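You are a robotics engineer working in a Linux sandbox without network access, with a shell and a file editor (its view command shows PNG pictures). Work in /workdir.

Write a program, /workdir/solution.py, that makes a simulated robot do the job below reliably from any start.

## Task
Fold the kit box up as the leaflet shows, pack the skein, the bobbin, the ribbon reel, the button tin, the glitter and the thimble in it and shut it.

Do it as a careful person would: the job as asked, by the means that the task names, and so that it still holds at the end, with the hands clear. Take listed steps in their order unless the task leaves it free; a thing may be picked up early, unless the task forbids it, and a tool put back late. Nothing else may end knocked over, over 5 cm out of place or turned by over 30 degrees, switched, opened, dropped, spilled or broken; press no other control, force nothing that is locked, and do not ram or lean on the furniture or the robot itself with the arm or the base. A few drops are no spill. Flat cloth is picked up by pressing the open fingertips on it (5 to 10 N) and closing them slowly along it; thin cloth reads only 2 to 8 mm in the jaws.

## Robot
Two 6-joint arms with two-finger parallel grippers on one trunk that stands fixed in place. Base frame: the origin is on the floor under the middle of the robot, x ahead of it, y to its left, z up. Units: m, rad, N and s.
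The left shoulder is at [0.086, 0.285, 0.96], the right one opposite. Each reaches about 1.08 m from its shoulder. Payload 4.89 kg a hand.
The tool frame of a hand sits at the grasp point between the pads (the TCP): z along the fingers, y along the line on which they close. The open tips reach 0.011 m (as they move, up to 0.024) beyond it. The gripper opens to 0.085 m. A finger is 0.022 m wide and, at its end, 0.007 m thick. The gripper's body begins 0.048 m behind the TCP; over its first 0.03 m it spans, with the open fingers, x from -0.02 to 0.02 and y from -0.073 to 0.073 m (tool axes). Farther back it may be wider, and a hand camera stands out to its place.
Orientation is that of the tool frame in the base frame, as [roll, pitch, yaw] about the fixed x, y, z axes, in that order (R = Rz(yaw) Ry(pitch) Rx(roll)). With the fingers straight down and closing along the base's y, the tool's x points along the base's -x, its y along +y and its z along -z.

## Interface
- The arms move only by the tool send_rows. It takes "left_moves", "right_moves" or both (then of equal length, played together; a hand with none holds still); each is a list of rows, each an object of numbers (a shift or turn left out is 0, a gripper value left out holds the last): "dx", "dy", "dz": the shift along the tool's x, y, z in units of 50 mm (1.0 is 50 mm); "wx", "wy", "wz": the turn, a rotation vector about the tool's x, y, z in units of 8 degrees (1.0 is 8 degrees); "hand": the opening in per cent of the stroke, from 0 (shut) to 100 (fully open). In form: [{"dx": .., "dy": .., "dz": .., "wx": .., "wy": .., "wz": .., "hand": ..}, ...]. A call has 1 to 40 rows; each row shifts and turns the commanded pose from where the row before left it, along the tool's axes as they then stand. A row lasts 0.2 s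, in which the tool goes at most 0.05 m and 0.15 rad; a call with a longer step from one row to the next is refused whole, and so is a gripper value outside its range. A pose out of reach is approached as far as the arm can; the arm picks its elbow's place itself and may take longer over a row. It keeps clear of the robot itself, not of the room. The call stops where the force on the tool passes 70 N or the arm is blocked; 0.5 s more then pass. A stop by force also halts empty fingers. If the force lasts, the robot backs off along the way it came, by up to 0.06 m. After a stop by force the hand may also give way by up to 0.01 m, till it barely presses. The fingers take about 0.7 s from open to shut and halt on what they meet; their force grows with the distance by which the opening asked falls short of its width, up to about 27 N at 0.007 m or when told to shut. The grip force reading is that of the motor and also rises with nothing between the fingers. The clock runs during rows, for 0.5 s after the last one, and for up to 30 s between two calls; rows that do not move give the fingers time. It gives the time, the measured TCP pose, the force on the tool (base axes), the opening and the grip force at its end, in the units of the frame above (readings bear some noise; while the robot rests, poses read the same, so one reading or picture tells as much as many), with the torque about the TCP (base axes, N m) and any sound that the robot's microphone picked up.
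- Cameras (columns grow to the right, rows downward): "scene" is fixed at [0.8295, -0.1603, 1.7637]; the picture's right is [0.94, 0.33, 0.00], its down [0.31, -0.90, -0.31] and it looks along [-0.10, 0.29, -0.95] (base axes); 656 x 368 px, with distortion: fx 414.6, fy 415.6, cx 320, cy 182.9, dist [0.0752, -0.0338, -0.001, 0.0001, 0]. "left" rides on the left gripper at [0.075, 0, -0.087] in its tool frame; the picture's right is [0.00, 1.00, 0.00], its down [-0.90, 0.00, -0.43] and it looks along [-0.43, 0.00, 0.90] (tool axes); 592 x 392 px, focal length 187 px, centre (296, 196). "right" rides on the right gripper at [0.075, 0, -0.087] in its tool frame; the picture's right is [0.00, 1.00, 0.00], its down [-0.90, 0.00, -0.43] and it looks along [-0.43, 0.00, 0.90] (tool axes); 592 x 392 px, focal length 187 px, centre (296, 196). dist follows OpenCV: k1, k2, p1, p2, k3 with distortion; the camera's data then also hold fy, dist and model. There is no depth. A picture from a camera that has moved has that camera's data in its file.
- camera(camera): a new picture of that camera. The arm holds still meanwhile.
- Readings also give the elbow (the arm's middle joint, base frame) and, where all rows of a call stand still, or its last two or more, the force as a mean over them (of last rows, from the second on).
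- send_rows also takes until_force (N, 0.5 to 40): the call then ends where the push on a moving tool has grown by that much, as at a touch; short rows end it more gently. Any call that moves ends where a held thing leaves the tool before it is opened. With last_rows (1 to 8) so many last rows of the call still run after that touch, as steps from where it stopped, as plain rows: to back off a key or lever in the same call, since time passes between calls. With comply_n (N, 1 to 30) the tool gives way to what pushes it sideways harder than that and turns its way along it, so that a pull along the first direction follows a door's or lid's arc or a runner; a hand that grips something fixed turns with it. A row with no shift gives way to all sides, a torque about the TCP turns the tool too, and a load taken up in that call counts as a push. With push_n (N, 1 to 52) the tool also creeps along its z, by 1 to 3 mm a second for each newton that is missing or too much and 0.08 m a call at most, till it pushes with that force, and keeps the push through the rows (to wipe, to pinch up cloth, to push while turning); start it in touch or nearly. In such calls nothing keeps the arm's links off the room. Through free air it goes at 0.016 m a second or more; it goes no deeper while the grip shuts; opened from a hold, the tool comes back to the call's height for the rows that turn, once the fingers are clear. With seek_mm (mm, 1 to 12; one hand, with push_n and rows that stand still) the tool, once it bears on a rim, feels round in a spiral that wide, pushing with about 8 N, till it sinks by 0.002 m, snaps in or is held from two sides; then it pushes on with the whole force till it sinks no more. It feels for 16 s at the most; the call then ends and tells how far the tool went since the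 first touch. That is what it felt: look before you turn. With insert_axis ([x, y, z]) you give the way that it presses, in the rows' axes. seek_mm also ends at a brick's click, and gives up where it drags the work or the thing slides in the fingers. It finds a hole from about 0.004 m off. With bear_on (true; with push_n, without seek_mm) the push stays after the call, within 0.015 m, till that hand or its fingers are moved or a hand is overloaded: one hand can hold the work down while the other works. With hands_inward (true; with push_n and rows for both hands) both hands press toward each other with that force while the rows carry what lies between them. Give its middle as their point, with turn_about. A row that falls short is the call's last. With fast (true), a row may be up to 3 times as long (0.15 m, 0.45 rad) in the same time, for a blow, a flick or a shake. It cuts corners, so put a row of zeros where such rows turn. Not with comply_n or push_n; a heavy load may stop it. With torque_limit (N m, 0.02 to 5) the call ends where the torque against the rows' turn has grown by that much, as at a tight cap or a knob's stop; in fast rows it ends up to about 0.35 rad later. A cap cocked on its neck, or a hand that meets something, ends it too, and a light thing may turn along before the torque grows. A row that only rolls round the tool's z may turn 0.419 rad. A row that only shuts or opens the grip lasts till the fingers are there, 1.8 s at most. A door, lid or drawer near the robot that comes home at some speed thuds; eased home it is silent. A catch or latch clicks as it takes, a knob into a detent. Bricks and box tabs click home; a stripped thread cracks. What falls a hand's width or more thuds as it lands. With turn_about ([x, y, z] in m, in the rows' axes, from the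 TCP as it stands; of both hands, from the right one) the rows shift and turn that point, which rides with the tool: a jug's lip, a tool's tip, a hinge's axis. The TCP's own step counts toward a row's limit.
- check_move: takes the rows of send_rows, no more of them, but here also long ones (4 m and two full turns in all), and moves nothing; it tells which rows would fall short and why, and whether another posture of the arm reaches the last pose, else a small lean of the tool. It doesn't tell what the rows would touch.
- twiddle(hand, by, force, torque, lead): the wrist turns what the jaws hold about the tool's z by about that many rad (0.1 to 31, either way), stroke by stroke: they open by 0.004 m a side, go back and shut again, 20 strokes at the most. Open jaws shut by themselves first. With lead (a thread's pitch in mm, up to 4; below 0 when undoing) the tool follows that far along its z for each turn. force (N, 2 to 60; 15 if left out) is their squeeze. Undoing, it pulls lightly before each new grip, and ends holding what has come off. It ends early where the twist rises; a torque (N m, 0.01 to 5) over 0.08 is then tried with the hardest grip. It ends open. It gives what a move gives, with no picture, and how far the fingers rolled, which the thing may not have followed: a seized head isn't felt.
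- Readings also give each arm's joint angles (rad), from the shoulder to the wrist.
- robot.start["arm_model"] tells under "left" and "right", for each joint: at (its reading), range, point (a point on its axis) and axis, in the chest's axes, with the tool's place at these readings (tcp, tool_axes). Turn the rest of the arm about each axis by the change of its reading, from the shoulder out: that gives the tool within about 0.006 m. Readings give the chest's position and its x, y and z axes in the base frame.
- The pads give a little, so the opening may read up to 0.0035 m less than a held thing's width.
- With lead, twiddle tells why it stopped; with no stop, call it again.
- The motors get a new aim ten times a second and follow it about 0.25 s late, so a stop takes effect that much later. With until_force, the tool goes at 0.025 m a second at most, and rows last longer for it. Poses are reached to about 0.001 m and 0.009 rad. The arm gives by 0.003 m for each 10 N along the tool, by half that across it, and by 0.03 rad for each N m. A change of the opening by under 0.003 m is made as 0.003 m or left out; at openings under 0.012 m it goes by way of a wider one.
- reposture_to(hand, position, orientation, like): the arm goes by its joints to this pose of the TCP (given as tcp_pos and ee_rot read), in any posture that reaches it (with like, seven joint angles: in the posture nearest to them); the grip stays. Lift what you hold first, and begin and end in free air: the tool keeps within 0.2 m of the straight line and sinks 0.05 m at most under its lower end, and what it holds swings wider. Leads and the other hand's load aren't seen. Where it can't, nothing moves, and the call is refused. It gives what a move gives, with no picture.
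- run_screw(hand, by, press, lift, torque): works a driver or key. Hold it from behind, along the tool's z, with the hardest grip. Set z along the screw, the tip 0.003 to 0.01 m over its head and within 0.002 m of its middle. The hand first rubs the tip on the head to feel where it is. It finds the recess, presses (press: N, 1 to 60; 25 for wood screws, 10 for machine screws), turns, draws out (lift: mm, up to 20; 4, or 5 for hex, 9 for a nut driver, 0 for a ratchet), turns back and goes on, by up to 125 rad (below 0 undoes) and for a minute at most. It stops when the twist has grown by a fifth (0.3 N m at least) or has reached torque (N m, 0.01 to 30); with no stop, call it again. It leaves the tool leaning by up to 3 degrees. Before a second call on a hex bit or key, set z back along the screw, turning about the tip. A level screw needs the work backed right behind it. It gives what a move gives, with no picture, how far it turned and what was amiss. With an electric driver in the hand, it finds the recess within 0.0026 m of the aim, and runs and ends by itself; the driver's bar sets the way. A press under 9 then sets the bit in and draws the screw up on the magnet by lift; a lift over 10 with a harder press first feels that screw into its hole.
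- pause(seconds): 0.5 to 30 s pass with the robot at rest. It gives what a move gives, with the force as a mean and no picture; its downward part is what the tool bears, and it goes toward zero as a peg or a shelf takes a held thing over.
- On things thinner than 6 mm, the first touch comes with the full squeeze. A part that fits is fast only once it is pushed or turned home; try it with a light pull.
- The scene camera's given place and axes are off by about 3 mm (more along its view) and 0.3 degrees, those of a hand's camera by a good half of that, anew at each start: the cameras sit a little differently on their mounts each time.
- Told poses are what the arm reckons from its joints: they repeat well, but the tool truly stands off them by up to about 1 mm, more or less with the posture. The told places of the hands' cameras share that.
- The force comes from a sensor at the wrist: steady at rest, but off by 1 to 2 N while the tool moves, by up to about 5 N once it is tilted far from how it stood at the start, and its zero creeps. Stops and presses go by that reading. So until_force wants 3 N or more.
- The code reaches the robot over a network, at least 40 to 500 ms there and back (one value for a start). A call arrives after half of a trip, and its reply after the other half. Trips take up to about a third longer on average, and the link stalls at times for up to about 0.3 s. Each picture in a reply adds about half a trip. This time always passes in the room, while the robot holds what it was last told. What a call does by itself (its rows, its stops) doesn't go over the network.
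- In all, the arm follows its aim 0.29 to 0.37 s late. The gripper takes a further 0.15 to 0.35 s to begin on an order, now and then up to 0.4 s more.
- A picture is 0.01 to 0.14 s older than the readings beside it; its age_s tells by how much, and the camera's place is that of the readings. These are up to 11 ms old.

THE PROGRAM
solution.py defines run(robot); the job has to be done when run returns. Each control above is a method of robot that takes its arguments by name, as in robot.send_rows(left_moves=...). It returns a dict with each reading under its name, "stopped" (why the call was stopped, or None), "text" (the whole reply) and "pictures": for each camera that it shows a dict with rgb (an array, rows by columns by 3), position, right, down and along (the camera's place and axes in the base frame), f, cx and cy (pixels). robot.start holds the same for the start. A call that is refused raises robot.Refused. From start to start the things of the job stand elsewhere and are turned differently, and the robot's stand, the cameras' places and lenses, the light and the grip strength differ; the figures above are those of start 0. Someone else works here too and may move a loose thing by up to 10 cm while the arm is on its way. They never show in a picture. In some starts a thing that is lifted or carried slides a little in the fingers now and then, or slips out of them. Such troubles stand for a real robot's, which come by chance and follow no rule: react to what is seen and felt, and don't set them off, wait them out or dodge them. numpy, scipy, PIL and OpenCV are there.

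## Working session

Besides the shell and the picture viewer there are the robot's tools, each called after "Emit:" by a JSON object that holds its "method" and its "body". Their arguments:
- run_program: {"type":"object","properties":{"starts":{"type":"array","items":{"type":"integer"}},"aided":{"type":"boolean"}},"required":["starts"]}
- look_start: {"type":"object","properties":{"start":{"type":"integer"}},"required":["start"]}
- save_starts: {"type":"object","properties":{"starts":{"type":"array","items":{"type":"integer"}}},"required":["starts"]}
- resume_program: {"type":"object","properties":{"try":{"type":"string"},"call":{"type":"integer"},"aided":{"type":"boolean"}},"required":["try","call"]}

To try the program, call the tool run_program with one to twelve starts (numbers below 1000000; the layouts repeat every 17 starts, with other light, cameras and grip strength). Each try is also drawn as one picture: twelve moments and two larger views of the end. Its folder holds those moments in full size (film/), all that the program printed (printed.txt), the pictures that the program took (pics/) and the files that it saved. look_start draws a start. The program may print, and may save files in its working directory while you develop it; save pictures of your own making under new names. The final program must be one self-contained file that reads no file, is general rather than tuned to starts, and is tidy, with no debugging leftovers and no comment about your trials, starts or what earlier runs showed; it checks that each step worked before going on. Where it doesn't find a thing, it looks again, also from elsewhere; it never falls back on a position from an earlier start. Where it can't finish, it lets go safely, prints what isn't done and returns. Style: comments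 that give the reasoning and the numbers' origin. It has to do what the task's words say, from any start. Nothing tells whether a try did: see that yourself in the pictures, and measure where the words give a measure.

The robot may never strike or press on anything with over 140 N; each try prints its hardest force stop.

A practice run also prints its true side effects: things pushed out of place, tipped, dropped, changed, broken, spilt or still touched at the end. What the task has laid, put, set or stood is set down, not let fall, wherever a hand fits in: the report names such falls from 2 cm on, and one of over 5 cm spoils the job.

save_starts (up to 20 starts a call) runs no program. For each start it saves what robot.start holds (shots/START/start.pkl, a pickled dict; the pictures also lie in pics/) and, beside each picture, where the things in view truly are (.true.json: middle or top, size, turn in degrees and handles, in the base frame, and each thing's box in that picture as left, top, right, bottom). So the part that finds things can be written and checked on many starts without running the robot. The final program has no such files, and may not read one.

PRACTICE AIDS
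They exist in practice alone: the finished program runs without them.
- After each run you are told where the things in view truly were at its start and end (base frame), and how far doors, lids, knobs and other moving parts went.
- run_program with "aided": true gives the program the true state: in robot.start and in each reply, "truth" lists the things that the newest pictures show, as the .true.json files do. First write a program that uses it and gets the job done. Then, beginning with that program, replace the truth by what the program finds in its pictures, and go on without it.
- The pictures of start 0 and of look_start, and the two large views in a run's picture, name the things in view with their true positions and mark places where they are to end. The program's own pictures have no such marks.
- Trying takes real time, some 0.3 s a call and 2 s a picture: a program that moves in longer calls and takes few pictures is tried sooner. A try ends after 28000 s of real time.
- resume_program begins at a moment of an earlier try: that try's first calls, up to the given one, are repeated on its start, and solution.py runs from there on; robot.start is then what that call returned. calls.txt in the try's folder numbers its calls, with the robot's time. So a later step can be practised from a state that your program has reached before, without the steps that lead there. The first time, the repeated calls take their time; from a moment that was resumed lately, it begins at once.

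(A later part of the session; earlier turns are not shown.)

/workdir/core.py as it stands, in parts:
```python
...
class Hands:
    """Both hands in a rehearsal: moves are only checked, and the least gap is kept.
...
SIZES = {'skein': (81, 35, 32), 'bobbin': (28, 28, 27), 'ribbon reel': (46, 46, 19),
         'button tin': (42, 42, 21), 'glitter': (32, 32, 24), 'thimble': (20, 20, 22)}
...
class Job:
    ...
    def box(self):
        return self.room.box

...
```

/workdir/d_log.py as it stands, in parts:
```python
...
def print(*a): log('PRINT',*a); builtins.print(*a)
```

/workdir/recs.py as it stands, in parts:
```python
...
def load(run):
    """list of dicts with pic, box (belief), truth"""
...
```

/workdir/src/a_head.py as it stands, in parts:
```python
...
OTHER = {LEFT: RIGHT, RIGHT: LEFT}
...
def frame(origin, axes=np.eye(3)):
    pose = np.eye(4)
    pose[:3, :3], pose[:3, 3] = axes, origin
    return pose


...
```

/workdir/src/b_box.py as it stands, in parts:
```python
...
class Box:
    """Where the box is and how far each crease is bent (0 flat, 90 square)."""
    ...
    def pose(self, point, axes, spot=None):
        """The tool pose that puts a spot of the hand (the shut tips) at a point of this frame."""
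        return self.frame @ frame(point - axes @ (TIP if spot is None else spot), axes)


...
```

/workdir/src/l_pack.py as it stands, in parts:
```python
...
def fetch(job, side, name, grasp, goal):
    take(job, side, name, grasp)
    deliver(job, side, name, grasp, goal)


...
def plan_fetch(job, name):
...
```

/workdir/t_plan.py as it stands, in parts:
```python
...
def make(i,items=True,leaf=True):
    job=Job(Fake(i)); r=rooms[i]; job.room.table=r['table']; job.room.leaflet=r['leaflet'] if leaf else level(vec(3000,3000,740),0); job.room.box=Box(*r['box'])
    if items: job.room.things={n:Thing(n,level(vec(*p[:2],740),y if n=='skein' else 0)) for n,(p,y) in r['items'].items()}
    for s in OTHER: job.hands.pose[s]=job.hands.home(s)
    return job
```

```bash
cd /workdir && cat src/k_steps.py src/l_pack.py src/l_shut.py
```

```text
# ---------------------------------------------------------------------------------------------
# The ways of doing each fold
# ---------------------------------------------------------------------------------------------

def plan_bend(job, name, more=0):
    """The pin stands nearly in line with the push, or the blank would turn about it."""
    _, crease, out, _ = PANELS[name]
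    kind, along = name.split()[-1], np.cross(UP, out)
    depths = {'side': (126, 150, 100), 'wing': (109, 135, 87), 'flap': (96, 130, 170, 250)}[kind]
    spots = [(abs(off) / 40 + i / 5, *(crease - depth * out + off * along)[:2])
             for i, depth in enumerate(depths) for off in (-25, 0, 25)]
    variants = [(abs(off) / 40 + abs(lean) / 3, (side, name, off, camera, lean, more))
                for side in OTHER for off in (0, -20, 20) for camera in (0, 180) for lean in (0, -8, 8)]
    shapes = [job.box.bent({name: angle}) for angle in (45, 90, 135, 165)]
    return job.plan(bend, variants, pins(job, spots), shapes)


def plan_ear(job, name, more=0):
    end, hand = np.sign(PANELS[name][1][:2])
    spots = [(abs(u + 30) / 100 + abs(v + 20) / 100, end * u, hand * v)
             for u in (-70, -30, 10) for v in (-50, -20, 10)]
    variants = [(abs(cos(camera)), (side, name, camera, more))
                for side in OTHER for camera in range(0, 360, 45)]
    shapes = [job.box.bent({name: angle}) for angle in (-40, 45, 90, 135, 165)]
    return job.plan(bend_ear, variants, pins(job, spots), shapes)


def plan_two(job, first, second, stands, shapes):
    """A step that one hand begins while the other pins the box, and that both finish."""
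    ways = [job.plan(second, [(0, (side, hand))]) for side in OTHER for hand in HANDED]
    way = job.plan(first, [(way.cost, way.arguments) for way in ways if way], stands, shapes)
    return way and way._replace(sequel=second)


def plan_front(job, name, more=0):
    spots = [(abs(u + 35) / 100, u, v) for u in (-35, -70, -120) for v in (-35, 0, 35)]
    shapes = [job.box.bent({'front wall': 90, 'wall top': 90})]
    scripts = (raise_front, roll) if job.box.angle['wall top'] < 15 else (catch_front, roll_again)
    return plan_two(job, *scripts, pins(job, spots), shapes)


def plan_back(job, name, more=0):
    spots = [(0, u, v) for u in (0, 30) for v in (-35, 0, 35)]
    variants = [(abs(slant - 40) / 20, (side, hand, camera, slant)) for side in OTHER
                for hand in HANDED for camera in (0, 180) for slant in (25, 40, 55)]
    shapes = [job.box.bent({'back wall': angle}) for angle in (45, 75, 95)]
    return job.plan(raise_back, variants, pins(job, spots), shapes)


def plan_shut(job, name, more=0):
    # The pin bears on the outer half of the front wall's top, clear of the flap.
    stands, away = [], 45 * UP + 45 * heading(job.box.yaw)
    for hand, toward, lean in itertools.product(HANDED, (75, 55, 30, 0), (30, 45)):
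        axes = tool(hand * toward, hand * toward, lean)
        edge = vec(87, hand * 35, 54.5)
        stands.append(Stand(0, job.box.pose(edge, axes, TIP + PAD_X * U), 18, away))
    shapes = [job.box.bent(AJAR)]
    return plan_two(job, lower_lid, tuck, lambda side: stands, shapes)


def plan_drag(job, goal):
    variants = [(abs(along) / 60 + abs(lean) / 20, (side, goal, hand, along, camera, lean))
                for hand in HANDED if abs(job.box.angle[f'{HANDED[hand]} side'] - 90) < 25
                for side in OTHER for along in (-30, 0, 30) for camera in (0, 180)
                for lean in (0, -20, 20)]
    shapes = [job.box.moved(pose) for pose in between(job.box.frame, goal, 4)]
    return job.plan(drag, variants, job.parking, shapes)


# A fold: how it is planned, the angles that it leaves, and the least angle that will do for each
# panel that is looked at afterwards.
Fold = collections.namedtuple('Fold', 'plan angles least')


def leaflet_folds():
    """The folds in the leaflet's order."""
    folds = {}
    for hand in (RIGHT, LEFT):
        # Bending a side far over presses its ears on the floor, which leaves them bent outward.
        side, ears = f'{hand} side', (f'{hand} front ear', f'{hand} back ear')
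        folds[side] = Fold(plan_bend, {side: 90, **dict.fromkeys(ears, -40)},
                           {side: 82, **dict.fromkeys(ears, -90)})
    for ear in (f'{hand} {end} ear' for end in ('front', 'back') for hand in (RIGHT, LEFT)):
        folds[ear] = Fold(plan_ear, {ear: 90}, {ear: 80})
    folds['front wall'] = Fold(plan_front, dict.fromkeys(LOCKED, 89.5), {'front wall': 80})
    for wing in ('right wing', 'left wing'):
        folds[wing] = Fold(plan_bend, {wing: 90}, {wing: 84})
    folds['flap'] = Fold(plan_bend, {'flap': 70}, {'flap': 52})
    folds['back wall'] = Fold(plan_back, {'back wall': 32, 'lid': 1}, {'back wall': 18})
    folds['lid'] = Fold(plan_shut, {'back wall': 90, 'lid': 91, 'flap': 90}, {'back wall': 80})
    return folds


FOLDS = leaflet_folds()


# ---------------------------------------------------------------------------------------------
# Where the box is best worked on
# ---------------------------------------------------------------------------------------------

# Runs of folds that are best done in one place, and the (x, y, yaw) where to begin the search for
# it: there the arms' model has most room for them.
STAGES = [(list(FOLDS)[:7], [(600, 100, 0)]),
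          (list(FOLDS)[7:11], [(670, 100, 10), (660, 250, -35)]),
          (list(FOLDS)[11:], [(540, 150, 40), (640, 0, -30)])]


def forecast(job, pose, names):
    """The cost of these folds with the box at a pose; infinite if one cannot be done there."""
    trial, total = job.twin(), 0
    trial.room.box = job.box.moved(pose)
    states = {}
    for name in names:
        states[name], trial.room.box = trial.box, trial.box.bent(FOLDS[name].angles)
    # The late folds are the most demanding, so they are asked first.
    for name in reversed(names):
        trial.room.box = states[name]
        way = FOLDS[name].plan(trial, name)
        if way is None:
            return np.inf
        total += max(way.cost - 4, 0)     # up to 4 is what any fold may cost in a good place
    return total


def free_places(job):
    """Level frames to which the box can be slid without sweeping anything or leaving the table."""
    box, room = job.box, job.room
    rim = np.vstack([carry(pose, np.insert(EDGES[name][0][::4], 2, 0, axis=1))
                     for name, pose in box.moved(np.eye(4)).panel_frames().items()
                     if name != 'wall top' and name != 'floor'])
    solids = room.fixed_solids() + [thing.solid() for thing in room.things.values()]
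    # While the lid is flat, the pin needs the table under it and under the floor.  Later the box
    # has to stand on the table with room to spare, as the raised lid's weight hangs out behind.
    borne = ([(u, v, 0) for u in (-280, 65) for v in (-70, 70)] if box.angle['back wall'] < 15
             else [(u, v, 0) for u in (-100, 95) for v in (-100, 100)])

    def gaps(poses):
        points = rim @ poses[:, :3, :3].transpose(0, 2, 1) + poses[:, None, :3, 3]
        return np.array([solid.distance(points).min() for solid in solids])

    need = np.minimum(gaps(box.frame[None]) - 3, 15)
    for x, y, yaw in itertools.product(range(460, 760, 30), range(-200, 360, 25), range(-60, 61, 10)):
        pose = level(vec(x, y, room.top), yaw)
        far, angle = apart(box.frame, pose)
        if far < 260 and carry(invert(room.table) @ pose, borne)[:, :2].min() > 5:
            way = between(box.frame, pose, math.ceil((far + 6 * angle) / 20) + 1)
            yield pose, lambda way=way: (gaps(way[-1:]) > need).all() and (gaps(way) > need).all()


def best_move(job, names):
    """A planned drag to where these folds go well, or None if it is best to stay."""
    def scaled(x, y, yaw):
        return vec(x / 50, y / 90, yaw / 20)

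    spots = next(spots for stage, spots in STAGES if names[-1] in stage)
    best = (forecast(job, job.box.frame, names) - 2, None)
    if best[0] <= 0:
        return None
    places = list(free_places(job))
    points = np.array([scaled(*pose[:2, 3], azimuth(pose[:3, 0])) for pose, _ in places]).reshape(-1, 3)
    rank = np.min([norm(points - scaled(*spot)) for spot in spots], axis=0)
    rank += 0.3 * norm(points - scaled(*job.box.origin[:2], job.box.yaw))
    budget = 40
    while budget > 0 and best[0] > 1 and rank.min(initial=np.inf) < np.inf:
        i = rank.argmin()
        rank[i], (pose, is_free) = np.inf, places[i]
        if is_free():
            cost = forecast(job, pose, names)
            way = plan_drag(job, pose) if cost < best[0] else None
            best = (cost, way) if way else best
            # Try somewhere else next, and not for long once there is a place that will do.
            rank += 1.5 * np.exp(-norm(points - points[i]) ** 2)
            budget -= 1 if best[0] == np.inf else 4
    return best[1]


# ---------------------------------------------------------------------------------------------
# Packing
# ---------------------------------------------------------------------------------------------

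# The corners (u, v) of the part of the floor that ears, wings and flap keep clear of as the lid
# comes down.
PACKING = vec(-72, -72), vec(56, 72)


def spare_room(thing, poses):
    """How far inside the packing area a thing lies, at each of these poses in the box's frame."""
    outline = thing.outline() @ poses[:, :3, :3].transpose(0, 2, 1) + poses[:, None, :3, 3]
    return np.minimum(outline[..., :2] - PACKING[0], PACKING[1] - outline[..., :2]).min((1, 2))


def grasps(thing):
    """Costs, and tool poses in a thing's frame, for taking it by its sides.  The hand leans to
    reach far, best away from its camera; a round thing lets the jaws stay level then."""
    is_round = thing.length == thing.width
    costs, poses = [], []
    for camera, lean, roll in itertools.product(range(0, 360, 15 if is_round else 180),
                                                (-25, -12, 0, 12, 22, 30, 37, 44),
                                                (0,) if is_round else (-20, -10, 0, 10, 20)):
        axes = turn(heading(camera), roll) @ tool(camera, camera + 180, lean)
        # The pads' lowest corner stays 2.5 over the table, also while the jaws are still open.
        low = 2.5 + PAD_X * abs(axes[2, 0]) + (thing.width / 2 + 15) * abs(axes[2, 1])
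        middle = UP * thing.height * (0.7 if is_round else 0.5)
        beyond = min((middle[2] - low) / -axes[2, 2], 15)
        poses.append(frame(middle + (beyond - reach(thing.width)) * axes[:, 2], axes))
        costs.append(abs(lean) / 20 + abs(roll) / 6)
    return np.array(costs), np.array(poses)


def places_in_box(job, thing):
    """Costs, and poses in the box's frame, of the free places for a thing.  Those at the edge of
    the packing area come cheapest, to leave room for what is still to come."""
    poses = np.array([level(vec(u, v, CARD), yaw) for u in span(-60, 44, 8) for v in span(-60, 60, 10)
                      for yaw in range(0, 360, 30)])
    poses = poses[spare_room(thing, poses) >= 0]
    outlines = carry(job.box.frame, thing.outline() @ poses[:, :3, :3].transpose(0, 2, 1)
                     + poses[:, None, :3, 3])
    poses = poses[job.room.clearance(outlines + 5 * UP) > 7]
    return 3 - norm(poses[:, :3, 3] - vec(*sum(PACKING) / 2, 0)) / 25, poses


def take(job, side, name, grasp):
    """Take a thing from where it stands."""
    hands, thing = job.hands, job.room.things[name]
    pose, wide = thing.frame @ grasp, thing.width + 26
    hands.travel({side: (shifted(pose, -75 * pose[:3, 2]), wide)})
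    hands.go(side, shifted(pose, -42 * pose[:3, 2]), touch='things')
    # Feeling its way, as the thing may have been moved since the last picture.
    if hands.go(side, pose, step=5, touch='things', until_force=6):
        raise Trouble('a finger met something on the way down')
    del job.room.things[name]
    job.carrier = side
    hands.grip(side, 0, 'things')
    hands.expect_hold(side, 0.6 * min(thing.width, thing.height), wide - 4)


def bring(job, side, name, grasp, goal):
    """Carry the held thing, level, to over its `goal` in the box.  It goes only as high as it has
    to, so that it would not fall far."""
    hands, thing = job.hands, Thing(name, None)
    start, end = hands.pose[side] @ invert(grasp), job.box.frame @ goal
    rolls = Posture(side, [start @ grasp, end @ grasp]).joints[:, 5]
    yaw, swing = azimuth(start[:3, 0]), wrap(azimuth(end[:3, 0]) - azimuth(start[:3, 0]))
    count = math.ceil(max(norm(end[:2, 3] - start[:2, 3]) / 15, abs(swing) / 7, 1))
    # Of the two ways to turn, the one that does not take the last joint past its stop.
    for swing in (swing, swing - math.copysign(360, swing)):
        poses = np.array([level(start[:3, 3] + share * (end[:3, 3] - start[:3, 3]), yaw + share * swing)
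                          for share in np.linspace(0, 1, count + 1)])
        if Posture(side, poses @ grasp).smooth():
            break
    heights = np.full(len(poses), np.inf)
    for height in range(110, 10, -6):
        poses[:, 2, 3] = job.room.top + height
        outlines = thing.outline() @ poses[:, :3, :3].transpose(0, 2, 1) + poses[:, None, :3, 3]
        spheres = Posture(side, poses @ grasp).spheres(thing.width)
        free = np.minimum(job.room.clearance(outlines), job.room.gap(spheres)) > 13
        heights[free & (heights <= height + 6) | free & (height == 110)] = height
    if heights.max() > 110:
        raise NoWay('something is in the way')
    heights[-1] = max(heights[-1], WALL + 16)
    # Rising and sinking by 10 a step at most, it is up in good time.
    steps = np.arange(len(poses))
    poses[:, 2, 3] = job.room.top + (heights - 10 * (np.abs(steps - steps[:, None]) - 1).clip(0)).max(1)
    hands.go(side, *poses @ grasp, step=20, touch='things')
    hands.expect_hold(side, 0.6 * min(thing.width, thing.height), STROKE)


def put(job, side, name, grasp, goal):
    """Lower the held thing till it stands, which is early if it has slid in the fingers."""
    hands, thing = job.hands, Thing(name, job.box.frame @ goal)
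    pose = thing.frame @ grasp
    above = shifted(pose, UP * (hands.pose[side][2, 3] - pose[2, 3]))
    hands.go(side, above, shifted(pose, 40 * UP), step=15, touch='things')
    hands.go(side, shifted(pose, -1.5 * UP), step=5, touch='things', until_force=4)
    if hands.pose[side][2, 3] > pose[2, 3] + 20:
        hands.go(side, above, step=15)
        raise Trouble('it met something on the way down')
    hands.grip(side, (hands.width(side) if hands.live else thing.width) + 9, 'things')
    job.carrier = None
    hands.go(side, shifted(pose, 90 * UP), step=15, touch='things')
    job.room.things[name] = thing


def deliver(job, *arguments):
    bring(job, *arguments)
    put(job, *arguments)


def fetch(job, side, name, grasp, goal):
    take(job, side, name, grasp)
    deliver(job, side, name, grasp, goal)


def best_goals(job, side, name, grasp, count=6):
    """The few cheapest (cost, goal) for a thing that is held in this way."""
    trial = job.twin()
    thing = trial.room.things.pop(name, None) or Thing(name, None)
    costs, goals = places_in_box(trial, thing)
    poses = job.box.frame @ goals @ grasp
    near = Posture(side, poses).spare > 1
    if not near.any():
        return []
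    rows = np.stack([poses[near], frame(40 * UP) @ poses[near]], axis=1)
    costs = costs[near] + trial.rate(side, rows, thing.width + 9, 'things')[0]
    return [(costs[i], goals[near][i]) for i in costs.argsort()[:count] if costs[i] < np.inf]


def plan_fetch(job, name):
    thing, options = job.room.things[name], []
    costs, poses = grasps(thing)
    for side in OTHER:
        rows = thing.frame @ np.stack([poses @ frame(-75 * UP), poses], axis=1)
        totals = costs + job.rate(side, rows, thing.width + 26, 'things')[0]
        options += [(totals[i], i, side) for i in totals.argsort()[:12] if totals[i] < np.inf]
    best = None
    for total, i, side in sorted(options):
        if best and total + 2 > best.cost:
            break
        variants = [(costs[i] + cost / 2, (side, name, poses[i], goal))
                    for cost, goal in best_goals(job, side, name, poses[i])]
        way = job.plan(fetch, variants, job.parking)
        best = way if way and (not best or way.cost < best.cost) else best
    return best


def plan_deliver(job, side, name, grasp):
    return job.plan(deliver, [(cost, (side, name, grasp, goal))
                              for cost, goal in best_goals(job, side, name, grasp, 30)], job.parking)


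# ---------------------------------------------------------------------------------------------
# Shutting the lid
# ---------------------------------------------------------------------------------------------

LID_CREASE = vec(-HALF_U, 0, 53)    # once the back wall stands
AJAR = {'back wall': 88, 'lid': 48}  # as far as the lid goes while the other hand pins the box


def on_lid(job, hand, slope, off=vec(0, 0, 0)):
    """The pose of the shut hand that holds the lid down at a slope, near its free end.  It works
    left (`hand` 1) or right (-1) of the middle, and leans that way to make room for the other."""
    lean = min((90 - slope) * 0.45, 22)
    point = swung(LID_CREASE + hand * 50 * V, U, 140, slope, 1.5 + PAD_X * sin(lean))
    return job.box.pose(point + off, tool(hand * 90, hand * 90, lean), TIP + hand * 7 * V)


def lower_lid(job, side, hand):
    """Push the back wall up from behind, and the lid over."""
    def at(point):
        return job.box.pose(point + hand * 50 * V, tool(hand * 90), TIP + hand * 7 * V)

    job.hands.travel({side: (at(vec(-310, 0, 220)), 0)})
    track = [at(vec(-310, 0, 75))]
    track += [at(swung(vec(-HALF_U, 0, CARD / 2), -U, 216, angle) - 22 * UP) for angle in span(30, 90, 6)]
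    track += [on_lid(job, hand, slope) for slope in (84, 76, 66, 56, 48, 41)]
    job.hands.go(side, *track, step=20, touch='card', shapes=())
    job.box.angle.update(AJAR)


def tuck(job, side, hand):
    """Take the lid over with the other hand, fold the flap in behind the front wall and press the
    lid down, while the first hand stands behind the box."""
    hands, other, how = job.hands, OTHER[side], dict(touch='card', shapes=(), close=True)
    crease = LID_CREASE - hand * 25 * V

    def straddling(slope, lower, rise=0):
        # One open finger lies on the lid, 42 from its corner, and the other at `lower`.
        upper = swung(crease, U, LID - 42, slope, 1.5)
        opening, slant = norm(lower - upper), math.degrees(math.atan2(*(upper - lower)[[2, 0]] * (1, -1)))
        return job.box.pose((upper + lower) / 2 + rise * UP, tool(-hand * 90, 0, slant),
                            reach(opening) * UP), opening

    def on_flap(slope, angle, rise=0, depth=23):
        corner = swung(crease, U, LID, slope)
        return straddling(slope, swung(corner, U, depth, slope - angle, 1.5), rise)

    def behind(u, z):
        return job.box.pose(vec(u, crease[1], z), tool(180, 180, 15), reach(70) * UP), 70

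    flap = job.box.angle['flap']
    hands.travel({side: (on_lid(job, hand, 41), 0), other: on_flap(28, flap, 75)}, touch='card', shapes=())
    hands.go(side, on_lid(job, hand, 35), on_lid(job, hand, 29), step=8, **how)
    job.box.angle['lid'] = 60
    glance(job)
    hands.go(other, on_flap(28, flap, 25), on_flap(28, flap, 10), on_flap(28, flap),
             on_flap(25, flap + 3), on_flap(22, flap + 7), **how)
    hands.go(side, on_lid(job, hand, 29, vec(-10, hand * 10, 25)),
             job.box.pose(vec(-60, hand * 80, 130), tool(hand * 135, hand * 120, 15)),
             behind(-125, 90), **how)
    hands.go(side, behind(-112, 38), behind(-97, 38), step=10, **how)
    hands.go(other, *[on_flap(*way) for way in ((20, 84), (19, 92), (18, 98), (18, 104), (15, 104),
                                                (12, 104), (9, 104, 0, 20))], **how)
    hands.go(other, *[straddling(slope, vec(u, crease[1], z))
                      for slope, u, z in ((6, 84, 60), (3, 90, 59), (0, 94, 58), (-1.5, 94, 57))], **how)
    hands.wait(5)
    hands.nudge(other, 10 * UP, step=3, **how)
    hands.nudge(other, 60 * UP, **how)
    hands.go(side, behind(-122, 38), behind(-142, 100), step=10, **how)
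```

```bash
cd /workdir && cat src/j_fold.py; cat d_log.py; cat t_plan.py; cat build.py
```

```text
# ---------------------------------------------------------------------------------------------
# Folding
# ---------------------------------------------------------------------------------------------

U, V = vec(1, 0, 0), vec(0, 1, 0)
HANDED = {-1: RIGHT, 1: LEFT}


def support(axes, direction):
    """How far the shut tips' end stands out from its middle along a direction."""
    return PAD_X * abs(axes[:, 0] @ direction) + PAD_Y * abs(axes[:, 1] @ direction)


def pins(job, spots):
    """Stands that pin the card at one of these (cost, u, v).  The shut fingers lean along their
    width, the way in which they are stiff, to make room for the other hand."""
    stands = []
    for (cost, u, v), toward, lean in itertools.product(spots, range(0, 360, 30), (12, 22, 30)):
        for camera in (toward, toward + 180):
            axes = tool(camera, toward, lean)
            pose = job.box.pose(vec(u, v, CARD + support(axes, UP)), axes)
            stands.append(Stand(cost + abs(lean - 22) / 30, pose, 30))
    return lambda side: stands


def pusher(job, out, camera, lean):
    """The poses that put the lower edge of the fingers' flat face at a point, where that face
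    looks against `out` and leans sideways only."""
    axes = tool(azimuth(out) + camera, azimuth(out) + 90, lean)
    spot = TIP - PAD_X * cos(camera) * U
    return lambda point: job.box.pose(point + PAD_Y * abs(axes[2, 1]) * UP, axes, spot)


def pry(job, side, at, crease, out, radius, angle):
    """Lift a flat panel by its free edge: the pads slide up to it on the table, press against it
    and take it up with them by friction.  It springs back to about half of `angle`."""
    hands, edge = job.hands, (crease + radius * out) * (1, 1, 0)
    hands.travel({side: (at(edge + 7 * out + 80 * UP), 0)})
    hands.go(side, at(edge + 7 * out + 6 * UP), touch='card')
    # Aimed 1.5 into the table and 7.5 into the edge, the fingers push on them with 4 and 17 N.
    bite = at(edge - 7.5 * out - 1.5 * UP)
    hands.go(side, *[at(edge + far * out - 1.5 * UP) for far in (6, 2)], bite, step=4, touch='card')
    hands.press(side, -job.box.frame[:3, :3] @ out, 17, 5)
    more = hands.pose[side][:3, 3] - bite[:3, 3]
    hands.go(side, *[shifted(at(swung(crease, out, radius - 7.5, a, -2.5)), more)
                     for a in span(0, angle, 5.5)[1:]], touch='card')
    hands.go(side, at(swung(crease, out, radius + 8, angle + 1, -2)),
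             at(swung(crease, out, radius + 10, angle / 2 - 5)), step=20, touch='card')


# Card springs back to 0.58 of the angle that it was held at for some seconds.  For each kind of
# panel: its depth, the angle to hold it at, and the seconds.  Sides and wings then stand square;
# the flap stays at 70, as it must be pushed in from outside when the lid comes down.
BENDS = {'side': (SIDE, 168, 5), 'wing': (FLAP, 160, 4), 'flap': (FLAP, 130, 4)}


def bend(job, side, name, along, camera, lean, more=0):
    """Bend a side, a wing or the flap up, pushing `along` from the middle of its crease."""
    hands, now = job.hands, job.box.angle[name]
    _, crease, out, _ = PANELS[name]
    crease = crease + along * np.cross(UP, out)
    radius, angle, seconds = BENDS[name.split()[-1]]
    at, grasp = pusher(job, out, camera, lean), radius - 8.5
    how = dict(step=20, touch='card', shapes=[job.box.bent({name: 0})])

    def pushing(a):
        # Up to square the flat face pushes the edge, and from there on the tips push the back.
        point = swung(crease, out, radius, a, -1.5) - np.interp(a, (50, 90), (14, 8.5)) * UP
        point = point if a < 90 else swung(crease, out, grasp, a, -1.5)
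        return at(vec(*point[:2], max(point[2], 4)))

    first = max(20, now - 25)
    behind = swung(crease, out, radius + 10, first) * (1, 1, 0)
    if now < 20:
        pry(job, side, at, crease, out, radius, 55)
    else:
        hands.travel({side: (at(behind + 85 * UP), 0)})
    hands.go(side, at(behind + 4.5 * UP), *map(pushing, span(first, angle + more, 7)), **how)
    hands.wait(seconds)
    clear = swung(crease, out, grasp, 95, -20)
    hands.go(side, *map(pushing, span(angle + more, 105, 15)), at(clear), at(clear + 55 * UP), **how)


def bend_ear(job, side, name, camera, more=0):
    """Sweep an ear round into the box, from outside, where bending the side has left it."""
    _, crease, out, _ = PANELS[name]
    inward = -np.sign(crease[1]) * V
    crease = vec(crease[0], np.sign(crease[1]) * HALF_V, 9)

    def at(angle, gap=0, rise=0):
        # Leaning a little keeps the wider part of the fingers off the ear's top.
        back = out * sin(angle) - inward * cos(angle)
        axes = tool(camera, azimuth(back), np.interp(angle, (0, 100), (4, 11)))
        point = swung(crease, out, 40, angle, -CARD / 2 - gap - support(axes, back), inward)
        return job.box.pose(point + rise * UP, axes)

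    hands, how = job.hands, dict(touch='card', shapes=[job.box.bent({name: 180})])
    first = min(job.box.angle[name] - 8, 30)
    hands.travel({side: (at(first, 8, 75), 0)})
    hands.go(side, at(first, 8), *map(at, span(first, 162 + more, 15)), **how)
    hands.wait(3)
    hands.go(side, *map(at, span(162 + more, 72, 20)), at(72, 0, 75), step=25, **how)


def raise_front(job, side, hand):
    """Raise the front wall, and bend the inner wall over till it lies nearly level."""
    hands, at, v = job.hands, pusher(job, U, 180, 0), -hand * 8 * V
    floor, top = vec(HALF_U, 0, CARD / 2) + v, vec(HALF_U, 0, 53) + v
    pry(job, side, at, vec(140, 0, CARD / 2) + v, U, 52, 62)
    track = [vec(202, 0, 4) + v]
    for angle in span(8, 104, 6):
        point = swung(floor, U, 99 if angle > 20 else 102, angle, -1.5)
        track.append(point - min(14, point[2] - 4) * UP)
    track += [swung(top, UP, 42, angle, -1.5, -U) for angle in span(40, 80, 10)]
    hands.go(side, *map(at, track), step=20, touch='card', shapes=())
    hands.go(side, rolling(job, vec(48, 0, 58) + v, 22), step=10, touch='card', shapes=())


def rolling(job, point, lean):
    """The pose of the hand that rolls the inner wall down, with its fingers' edge at a point."""
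    return job.box.pose(point, tool(180, 180, lean), TIP - PAD_X * U)


HOLD = (85, 34)     # u and z to aim the holding hand at: 20 into the wall's top, for 28 N


def holding(job, hand, u, z, v=11, camera=50):
    """The pose of the hand that holds the front wall's top, from the right (`hand` -1) or the
    left (1).  Its tips' lower edge slopes down outward, so it presses down and in at once; with
    `camera` 0 that edge is level."""
    axes = tool(180 + hand * camera, hand * 90, 30)
    return job.box.pose(vec(u, hand * v, z), axes, TIP + hand * 7 * V)


def roll(job, side, hand):
    """Bring the other hand onto the front wall's top, and roll the inner wall down."""
    other, how = OTHER[side], dict(touch='card', shapes=(), close=True)
    job.hands.travel({side: (rolling(job, vec(48, -hand * 8, 58), 22), 0),
                      other: (holding(job, hand, 92, 95, 90), 0)}, touch='card', shapes=())
    job.hands.go(other, holding(job, hand, 94, 70), **how)
    job.hands.go(other, holding(job, hand, 88, 52), holding(job, hand, *HOLD), step=6, **how)
    roll_down(job, side, hand)


def catch_front(job, side, hand):
    """Push a front wall that has sprung back upright again, and slip onto its top."""
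    def behind(angle, gap=0, rise=0):
        u, _, z = swung(vec(HALF_U, 0, CARD / 2), U, WALL, angle)
        return holding(job, hand, u + 7 + gap, z - 14 + rise)

    now, how = job.box.angle['front wall'], dict(touch='card', shapes=())
    job.hands.travel({side: (behind(now, 16, 85), 0)})
    job.hands.go(side, behind(now, 16), *map(behind, span(now, 92, 8)), step=15, **how)
    job.hands.go(side, holding(job, hand, 91, 51), holding(job, hand, 87, 52),
                 holding(job, hand, *HOLD), step=5, **how)


def roll_again(job, side, hand):
    """Bring the other hand onto the inner wall, and roll that down."""
    other = OTHER[side]
    job.hands.travel({side: (holding(job, hand, *HOLD), 0),
                      other: (rolling(job, vec(20, -hand * 25, 115), 22), 0)}, touch='card', shapes=())
    job.hands.go(other, rolling(job, vec(44, -hand * 8, 70), 22), touch='card', shapes=(), close=True)
    roll_down(job, other, hand)


def roll_down(job, side, hand):
    """Roll the inner wall down till its two tabs click into their slots.  They scrape over the
    floor on the way, which takes 20 N, and the other hand holds against that."""
    hands, other, how = job.hands, OTHER[side], dict(touch='card', shapes=(), close=True)
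    hold, clicks = functools.partial(holding, job, hand), job.hands.clicks

    def down(angle, v):
        point = swung(vec(80.5, -hand * v, 54), -U, 42 + angle / 20, angle, 0.5, -UP)
        return rolling(job, point, 22 + angle / 7)

    def squeeze(*ways):
        hands.move({side: [rolling(job, vec(u, hand * 4, z), 31) for u, z, _ in ways],
                    other: [hold(u, HOLD[1]) for _, _, u in ways]}, step=3, **how)

    hands.go(side, *[down(angle, 8 - angle / 6.5) for angle in span(5, 65, 10)], step=10, **how)
    squeeze((70, 14, 82), (75, 17, 80), (79, 19, 79), (83, 21, 78), (86, 22, 77))
    for _ in range(2 if hands.live else 1):
        # Push on, and upward so that friction eases the tabs; then draw and press the wall down.
        for more in range(3, 19, 3):
            if hands.clicks >= clicks + 2 or norm(hands.force(side)) > 36:
                break
            squeeze((86 + more, 22 + more / 4, 77 - 0.6 * more))
        squeeze((87, 12, 79))
        hands.go(other, hold(81, HOLD[1], camera=0), **how)
        if hands.clicks >= clicks + 2:
            break
    # The inner hand leaves first, as a wall that has not locked would spring up against it.
    hands.move({side: [rolling(job, vec(u, hand * 4, z), 31) for u, z in ((60, 17), (28, 25), (25, 85))],
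                other: [hold(86, HOLD[1], camera=0)] * 3}, step=15, **how)
    hands.go(other, hold(86, 75, camera=0), hold(92, 110, 90, 0), **how)


def raise_back(job, side, hand, camera, slant):
    """Raise the back wall, and the lid with it, by a wing.  The hand turns with the wing, from
    leaning back by `slant`.  The wall sinks to about 30 again, but its crease is made."""
    hands, crease = job.hands, vec(-HALF_U, hand * 87, CARD / 2)

    def at(angle, off=0):
        axes = tool(camera, 0, angle - slant)
        return job.box.pose(swung(crease, -U, 138, angle, 16) - off * axes[:, 2], axes)

    without_wing = [job.box.bent({f'{HANDED[hand]} wing': 0})]
    hands.travel({side: (at(0, 90), 34)})
    hands.go(side, at(0), touch='card', shapes=without_wing)
    hands.grip(side, 0, shapes=without_wing)
    hands.expect_hold(side, 1, 8)
    hands.go(side, *map(at, span(0, 88, 6)), step=25, touch='card', shapes=())
    hands.wait(3)
    hands.go(side, *map(at, span(80, 45, 8)), step=25, touch='card', shapes=())
    hands.grip(side, 42, shapes=())
    hands.go(side, at(45, 85), touch='card', shapes=())


def drag(job, side, goal, hand, along, camera, lean):
    """Take the box by a side that stands, and slide it over the table to the frame `goal`."""
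    hands, name = job.hands, f'{HANDED[hand]} side'
    axes = turn(U, hand * (job.box.angle[name] - 90)) @ tool(camera, 0, lean)
    grip = frame(swung(vec(along, hand * HALF_V, CARD / 2), hand * V, 24, job.box.angle[name])
                 - axes @ TIP, axes)
    start, how = job.box.frame, dict(touch='card', shapes=[job.box.bent({name: 0})])
    hands.travel({side: (shifted(start @ grip, 75 * UP), 34)})
    hands.go(side, start @ grip, **how)
    hands.grip(side, 0, shapes=how['shapes'])
    hands.expect_hold(side, 1, 8)
    far, angle = apart(start, goal)
    hands.go(side, *between(start, goal, math.ceil(max(far / 15, angle / 3, 1))) @ grip,
             touch='card', shapes=())
    job.box.origin, job.box.yaw = goal[:3, 3].copy(), azimuth(goal[:3, 0])
    hands.grip(side, 34, shapes=())
    hands.nudge(side, 75 * UP, touch='card', shapes=[job.box.bent({name: 0})])




# ---- development harness (not part of the final program) ----
import pickle,traceback,base64,builtins,time
np.set_printoptions(suppress=True,precision=1,linewidth=200)
REC=[]; NCALL=[0]; JOB=[None]; STATES={}; TRUTH={}
def log(*a):
    with open('log.txt','a') as f: builtins.print(*a,file=f)
_call=RealHands.call
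def _logged(self,control,**kw):
    r=_call(self,control,**kw); NCALL[0]+=1
    if control=='camera':
        tt=r.get('truth') or []; tt=tt.get('things',tt) if isinstance(tt,dict) else tt
        TRUTH.clear(); TRUTH.update({t['name']:t for t in tt})
        REC.append(dict({k:v for k,v in {**self.reply,**r}.items() if k not in('arm_model','pictures')},n=NCALL[0],box=box_state(self.room.box),mounts=copy.deepcopy(JOB[0].mounts),
            pictures={c:{k:v for k,v in s.items() if k!='rgb'} for c,s in r['pictures'].items()}))
        log(NCALL[0],'  pic',kw['camera'],true_line(self.room.box))
    else:
        ex=[l[:170] for l in r['text'].split('\n') if l and not l.startswith(('left','right','chest','time_s')) and 'as much as was asked' not in l]
        out=[]
        for s in OTHER:
            if s+'_moves' in kw or norm(self.force(s))>3:
                p=carry(self.measured(s),TIP); f=self.force(s); b=self.room.box
                if b is not None: p=carry(invert(b.frame),p); f=f@b.frame[:3,:3]
                out.append(f"{s[0].upper() if s+'_moves' in kw else s[0]}{p.round(1)} F{f.round(0)} w{self.width(s):.0f}")
        log(NCALL[0],'t%.0f'%r['time_s'],' '.join(out),('STOP '+str(r['stopped'])) if r['stopped'] else '',ex or '')
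    return r
RealHands.call=_logged
def box_state(b): return None if b is None else (b.origin.copy(),b.yaw,dict(b.angle))
TNAME={'right side':'left side','left side':'right side','right front ear':'left front ear','left front ear':'right front ear','right back ear':'left back ear','left back ear':'right back ear','right wing':'left lid wing','left wing':'right lid wing','flap':'lid flap'}
def short(n): return ''.join(w[0] for w in n.split()) if ' ' in n else n
def true_line(b):
    if not TRUTH or b is None: return ''
    out=[]
    if 'kit box' in TRUTH:
        t=TRUTH['kit box']; out.append(f"true@{carry(invert(b.frame),1000*vec(*t['centre']))[:2]} {wrap(t['yaw']-90-b.yaw):.1f} tilt{t['tilt']}")
    for n in PANELS:
        t=TRUTH.get('kit box '+TNAME.get(n,n))
        if t and 'now' in t and abs(t['now'])>1: out.append(f"{short(n)}={t['now']:.0f}")
    return ' '.join(out)
def mark(name):
    j=JOB[0]; log('=====',name,'call',NCALL[0])
    st={k:v for k,v in j.__dict__.items() if k not in('hands','room')}
    room=dict(j.room.__dict__); room['box']=box_state(j.room.box); room['things']={n:dict(t.__dict__) for n,t in j.room.things.items()}
    STATES[name]=dict(n=NCALL[0],job=copy.deepcopy(st),room=copy.deepcopy(room),pose=dict(j.hands.pose),opening=dict(j.hands.opening),zero=dict(j.hands.zero))
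    pickle.dump(STATES,open('states.pkl','wb')); pickle.dump(REC,open('rec.pkl','wb'))
def restore(robot,st):
    extra='left_tcp_pos' not in robot.start
    class R:
        Refused=robot.Refused
        start=robot.pause(seconds=0.5) if extra else robot.start
        def __getattr__(s,k): return getattr(robot,k)
    j=Job(R()); JOB[0]=j; j.__dict__.update(st['job']); j.room.__dict__.update(st['room']); NCALL[0]=st['n']+extra
    o,y,a=st['room']['box']; j.room.box=Box(o,y); j.room.box.angle=a
    j.room.things={}
    for n,d in st['room']['things'].items(): t=Thing.__new__(Thing); t.__dict__.update(d); j.room.things[n]=t
    j.hands.pose,j.hands.opening,j.hands.zero=st['pose'],st['opening'],st['zero']
    return j
def guarded(f):
    def run(robot):
        try: f(robot)
        except Exception:
            log(traceback.format_exc()); builtins.print(traceback.format_exc()[-500:])
        pickle.dump(REC,open('rec.pkl','wb'))
    return run

NAMES=list(SIZES)
def est_line(b):
    return f"est@{b.origin.round(1)} {b.yaw:.1f} "+' '.join(f"{short(n)}={a:.0f}" for n,a in b.angle.items() if abs(a)>1)
_locate=locate
def locate(box,pictures,changed=()):
    b,sure=_locate(box,pictures,changed)
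    log('    locate',len(pictures),sure,[f'{x:.0f}/{y}' for x,y in [edge_tally(b,pictures,n) for n in [PANELS,*([n] for n in changed)]]],est_line(b),'|',true_line(b))
    return b,sure
_begin=Job.begin
def begin(self,way):
    log('    begin %.1f'%way.cost,way.script.__name__,[a if not isinstance(a,np.ndarray) else '' for a in way.arguments],'least %.0f'%way.trial.least,(carry(invert(self.box.frame),carry(way.stand.pose,TIP)).round(),(way.stand.pose[:3,2]@self.box.frame[:3,:3]).round(2).tolist()) if way.stand and way.stand.force else '')
    _begin(self,way)
Job.begin=begin
def true_things(job):
    for n in NAMES:
        if n in TRUTH: job.room.things[n]=Thing(n,(*1000*vec(*TRUTH[n]['centre'][:2]),job.room.top),TRUTH[n]['yaw'])

_follow=RealHands.follow
def follow(self,side,poses,opening):
    n=NCALL[0]; _follow(self,side,poses,opening)
    if NCALL[0]>n:
        m=self.measured(side); b=self.pose[side]
        log('    off',side[0],(m[:3,3]-b[:3,3]).round(1),Rotation.from_matrix(m[:3,:3]@b[:3,:3].T).as_rotvec(degrees=True).round(1))
RealHands.follow=follow
def snap(job,*cams):
    for c in cams or ('scene',): job.picture(c)

def print(*a): log('PRINT',*a); builtins.print(*a)
from dev import *
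from fake import Fake
import sys
rooms=pickle.load(open('/workdir/rooms.pkl','rb'))
def make(i,items=True,leaf=True):
    job=Job(Fake(i)); r=rooms[i]; job.room.table=r['table']; job.room.leaflet=r['leaflet'] if leaf else level(vec(3000,3000,740),0); job.room.box=Box(*r['box'])
    if items: job.room.things={n:Thing(n,level(vec(*p[:2],740),y if n=='skein' else 0)) for n,(p,y) in r['items'].items()}
    for s in OTHER: job.hands.pose[s]=job.hands.home(s)
    return job
import glob,sys
src=''.join(open(f).read() for f in sorted(glob.glob('/workdir/src/*.py')))
open('/workdir/core.py','w').write(src.rstrip()+'\n')
if len(sys.argv)>1:
    extra=''.join(open(f).read() for f in sys.argv[1:] if f!='final')
    open('/workdir/solution.py','w').write(src.rstrip()+'\n'+extra)
```

```bash
cd /workdir && export OMP_NUM_THREADS=1 OPENBLAS_NUM_THREADS=1 && sed -i '/rolls = Posture(side, \[start @ grasp, end @ grasp\])/d' src/l_pack.py && python build.py && cat dev.py fake.py | head -120; cat > t_pack.py <<'E'
from t_plan import *
import time
for i in map(int,sys.argv[1:]) if len(sys.argv)>1 else range(17):
    job=make(i); o,y,a=pickle.load(open(f'tmp/open{i}.pkl','rb')); job.room.box=Box(o,y); job.box.angle=a
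    job.hands=Hands(job.room,job.hands.pose,job.hands.opening)
    out=[]; t0=time.time()
    for n in SIZES:
        w=plan_fetch(job,n)
        if w is None:
            out.append(f'{n[:4]}:NONE@{job.room.things[n].frame[:2,3].round()}'); del job.room.things[n]; continue
        side,_,g,goal=w.arguments
        lean=math.degrees(math.acos(-g[2,2]))
        out.append(f'{n[:4]}:{side[0]} {w.cost:.1f} l{lean:.0f} g{w.trial.least:.0f}')
        if w.stand: job.hands.pose[OTHER[side]]=w.stand.pose
        fetch(job,*w.arguments); job.hands.least=np.inf
    print(i,o[:2].round(),round(y),' | '.join(out),'%.0fs'%(time.time()-t0),flush=True)
E
python t_pack.py
```

```text
from core import *
import core,json,pickle,glob,time,lay
np.set_printoptions(suppress=True,precision=2,linewidth=200)
def mounts0(): return {c:np.zeros(6) for c in (LEFT,RIGHT,'scene')}
def pose_of(d,h): return frame(np.array(d[h+'_tcp_pos'])*1000,Rotation.from_euler('xyz',d[h+'_ee_rot']).as_matrix())
def arms_of(d): return [Posture(h,pose_of(d,h)).spheres(min(85,d[h+'_width']*1000)) for h in (LEFT,RIGHT)]
def start_pics(i):
    d=pickle.load(open(f'/workdir/shots/{i}/start.pkl','rb')); m=mounts0()
    return [Picture(s,c,arms_of(d),m) for c,s in d['pictures'].items()]
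def shot(prefix):
    c=json.load(open(prefix+'.json')); c['rgb']=cv2.imread(prefix+'.png')[:,:,::-1].copy(); return c
def draw(pic,box=None,k=2,mask=True):
    im=np.clip(pic.rgb,0,255).astype(np.uint8)[:,:,::-1].copy()
    if mask: im[pic.clear<0.5,0]=np.clip(im[pic.clear<0.5,0].astype(int)+70,0,255)
    im=cv2.resize(im,None,fx=k,fy=k,interpolation=cv2.INTER_CUBIC)
    if box is not None:
        n,pl,px,nr=visible_edges(box,pic,PANELS); m=red_steps(pic,px,nr,2)
        for p,mm in zip(px,m):
            cv2.circle(im,tuple(np.round(((p+0.5)*k-0.5)*8).astype(int).tolist()),8,(0,255,0) if abs(mm)<1 else (0,255,255) if abs(mm)<3 else (255,0,255),-1,cv2.LINE_AA,3)
    return im
def sheet(ims,cols,path='/workdir/tmp/a.png'):
    H=max(i.shape[0] for i in ims); W=max(i.shape[1] for i in ims); out=np.zeros((H*-(-len(ims)//cols),W*cols,3),np.uint8)
    for k,i in enumerate(ims): out[H*(k//cols):H*(k//cols)+i.shape[0],W*(k%cols):W*(k%cols)+i.shape[1]]=i
    cv2.imwrite(path,out)
import pickle,numpy as np,copy
from scipy.spatial.transform import Rotation
class Fake:
    class Refused(Exception): pass
    def __init__(s,i):
        s.start=pickle.load(open(f'/workdir/shots/{i}/start.pkl','rb')); s.r={k:v for k,v in s.start.items() if k not in('pictures','arm_model')}; s.n=0; s.pics=0
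        s.P={h:(np.array(s.r[h+'_tcp_pos']),Rotation.from_euler('xyz',s.r[h+'_ee_rot'])) for h in('left','right')}
    def send_rows(s,**kw):
        s.n+=1
        for h in('left','right'):
            rows=kw.get(h+'_moves')
            if not rows: continue
            assert 1<=len(rows)<=40; n=len(rows); p,R=s.P[h]
            for r in rows:
                d=np.array([r[k] for k in('dx','dy','dz')])*.05; w=np.radians(8*np.array([r[k] for k in('wx','wy','wz')]))
                assert np.linalg.norm(d)<=.05 and np.linalg.norm(w)<=.15
                p=p+R.apply(d); R=R*Rotation.from_rotvec(w)
                if 'hand' in r: s.r[h+'_width']=r['hand']*.00085
            s.P[h]=p,R; s.r[h+'_tcp_pos']=list(p); s.r[h+'_ee_rot']=list(R.as_euler('xyz'))
        s.r['time_s']+=.2*n+.8; s.r['text']=''; return dict(s.r,pictures={})
    def pause(s,seconds): s.r['time_s']+=seconds+.3; return dict(s.r,pictures={})
    def camera(s,camera): s.pics+=1; return dict(text='',stopped=None,pictures={camera:s.start['pictures'][camera]})
0 [670. 125.] 10 skei:NONE@[1079.  239.] | bobb:l 1.8 l12 g26 | ribb:l 3.2 l37 g39 | butt:l 1.4 l12 g26 | glit:l 0.8 l0 g25 | thim:l 2.1 l22 g33 3s
1 [670. 250.] -30 skei:l 2.2 l12 g29 | bobb:l 2.0 l25 g23 | ribb:l 0.9 l0 g28 | butt:l 1.2 l0 g40 | glit:l 1.9 l0 g19 | thim:NONE@[828. 340.] 5s
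2 [670. 250.] -30 skei:l 1.7 l0 g22 | bobb:l 1.3 l12 g32 | ribb:l 2.1 l25 g34 | butt:l 1.4 l0 g31 | glit:l 3.2 l0 g15 | thim:l 1.8 l0 g18 7s
3 [550.  75.] 0 skei:l 1.7 l0 g21 | bobb:l 2.2 l25 g23 | ribb:l 2.3 l25 g39 | butt:l 0.9 l0 g27 | glit:l 2.1 l12 g23 | thim:l 1.5 l0 g25 4s
4 [670. 250.] -30 skei:l 5.1 l20 g21 | bobb:l 3.0 l37 g38 | ribb:l 3.1 l37 g39 | butt:l 1.2 l0 g37 | glit:l 0.9 l0 g27 | thim:l 2.7 l12 g22 3s
5 [ 520. -175.] -40 skei:r 1.5 l0 g28 | bobb:r 0.9 l0 g29 | ribb:r 1.0 l0 g25 | butt:r 1.3 l0 g31 | glit:r 5.9 l0 g12 | thim:r 6.8 l0 g9 9s
6 [670. 125.] 0 skei:l 1.7 l0 g38 | bobb:l 2.8 l30 g22 | ribb:l 1.6 l12 g27 | butt:l 0.7 l0 g35 | glit:l 5.6 l12 g10 | thim:l 2.1 l0 g18 4s
7 [610. -50.] 0 skei:r 2.2 l12 g29 | bobb:r 0.9 l0 g29 | ribb:r 1.1 l0 g28 | butt:r 1.2 l0 g40 | glit:NONE@[ 737. -417.] | thim:r 1.9 l0 g32 3s
8 [670. 200.] -40 skei:NONE@[1084.  242.] | bobb:l 1.2 l0 g37 | ribb:l 1.0 l0 g25 | butt:l 1.5 l12 g26 | glit:l 0.8 l0 g32 | thim:l 0.6 l0 g27 3s
9 [550. 125.] 0 skei:l 1.6 l0 g38 | bobb:l 0.9 l0 g30 | ribb:l 1.0 l0 g30 | butt:l 1.6 l12 g25 | glit:l 2.0 l12 g30 | thim:NONE@[1046.  108.] 3s
10 [ 677. -132.] -11 skei:r 1.4 l0 g38 | bobb:r 0.7 l0 g29 | ribb:r 0.9 l0 g30 | butt:r 1.5 l0 g20 | glit:r 1.2 l0 g23 | thim:NONE@[1037. -368.] 3s
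11 [640. 300.] -30 skei:l 1.6 l0 g22 | bobb:l 0.7 l0 g30 | ribb:l 0.9 l0 g30 | butt:NONE@[799. 210.] | glit:l 1.9 l12 g32 | thim:l 2.1 l0 g20 4s
12 [580. 225.] 0 skei:l 1.5 l0 g38 | bobb:l 3.0 l30 g22 | ribb:l 2.3 l25 g34 | butt:l 0.8 l0 g35 | glit:l 5.6 l12 g10 | thim:l 1.8 l0 g18 4s
13 [ 520. -175.] -40 skei:r 2.8 l25 g25 | bobb:r 1.1 l0 g30 | ribb:r 1.0 l0 g30 | butt:NONE@[ 827. -423.] | glit:r 1.3 l0 g23 | thim:r 1.4 l0 g31 3s
14 [670. 250.] -30 skei:l 2.4 l12 g29 | bobb:l 0.7 l0 g29 | ribb:l 0.8 l0 g28 | butt:NONE@[955. 419.] | glit:l 1.5 l12 g25 | thim:l 0.8 l0 g32 3s
15 [670. 125.] 0 skei:l 2.3 l0 g22 | bobb:l 0.7 l0 g30 | ribb:l 1.0 l0 g30 | butt:NONE@[1010.  157.] | glit:l 1.0 l0 g23 | thim:l 3.3 l22 g20 3s
16 [617. 220.] 27 skei:l 3.7 l16 g28 | bobb:l 2.1 l12 g18 | ribb:l 3.1 l30 g38 | butt:l 1.0 l0 g29 | glit:l 6.4 l22 g17 | thim:l 6.7 l0 g9 11s
```

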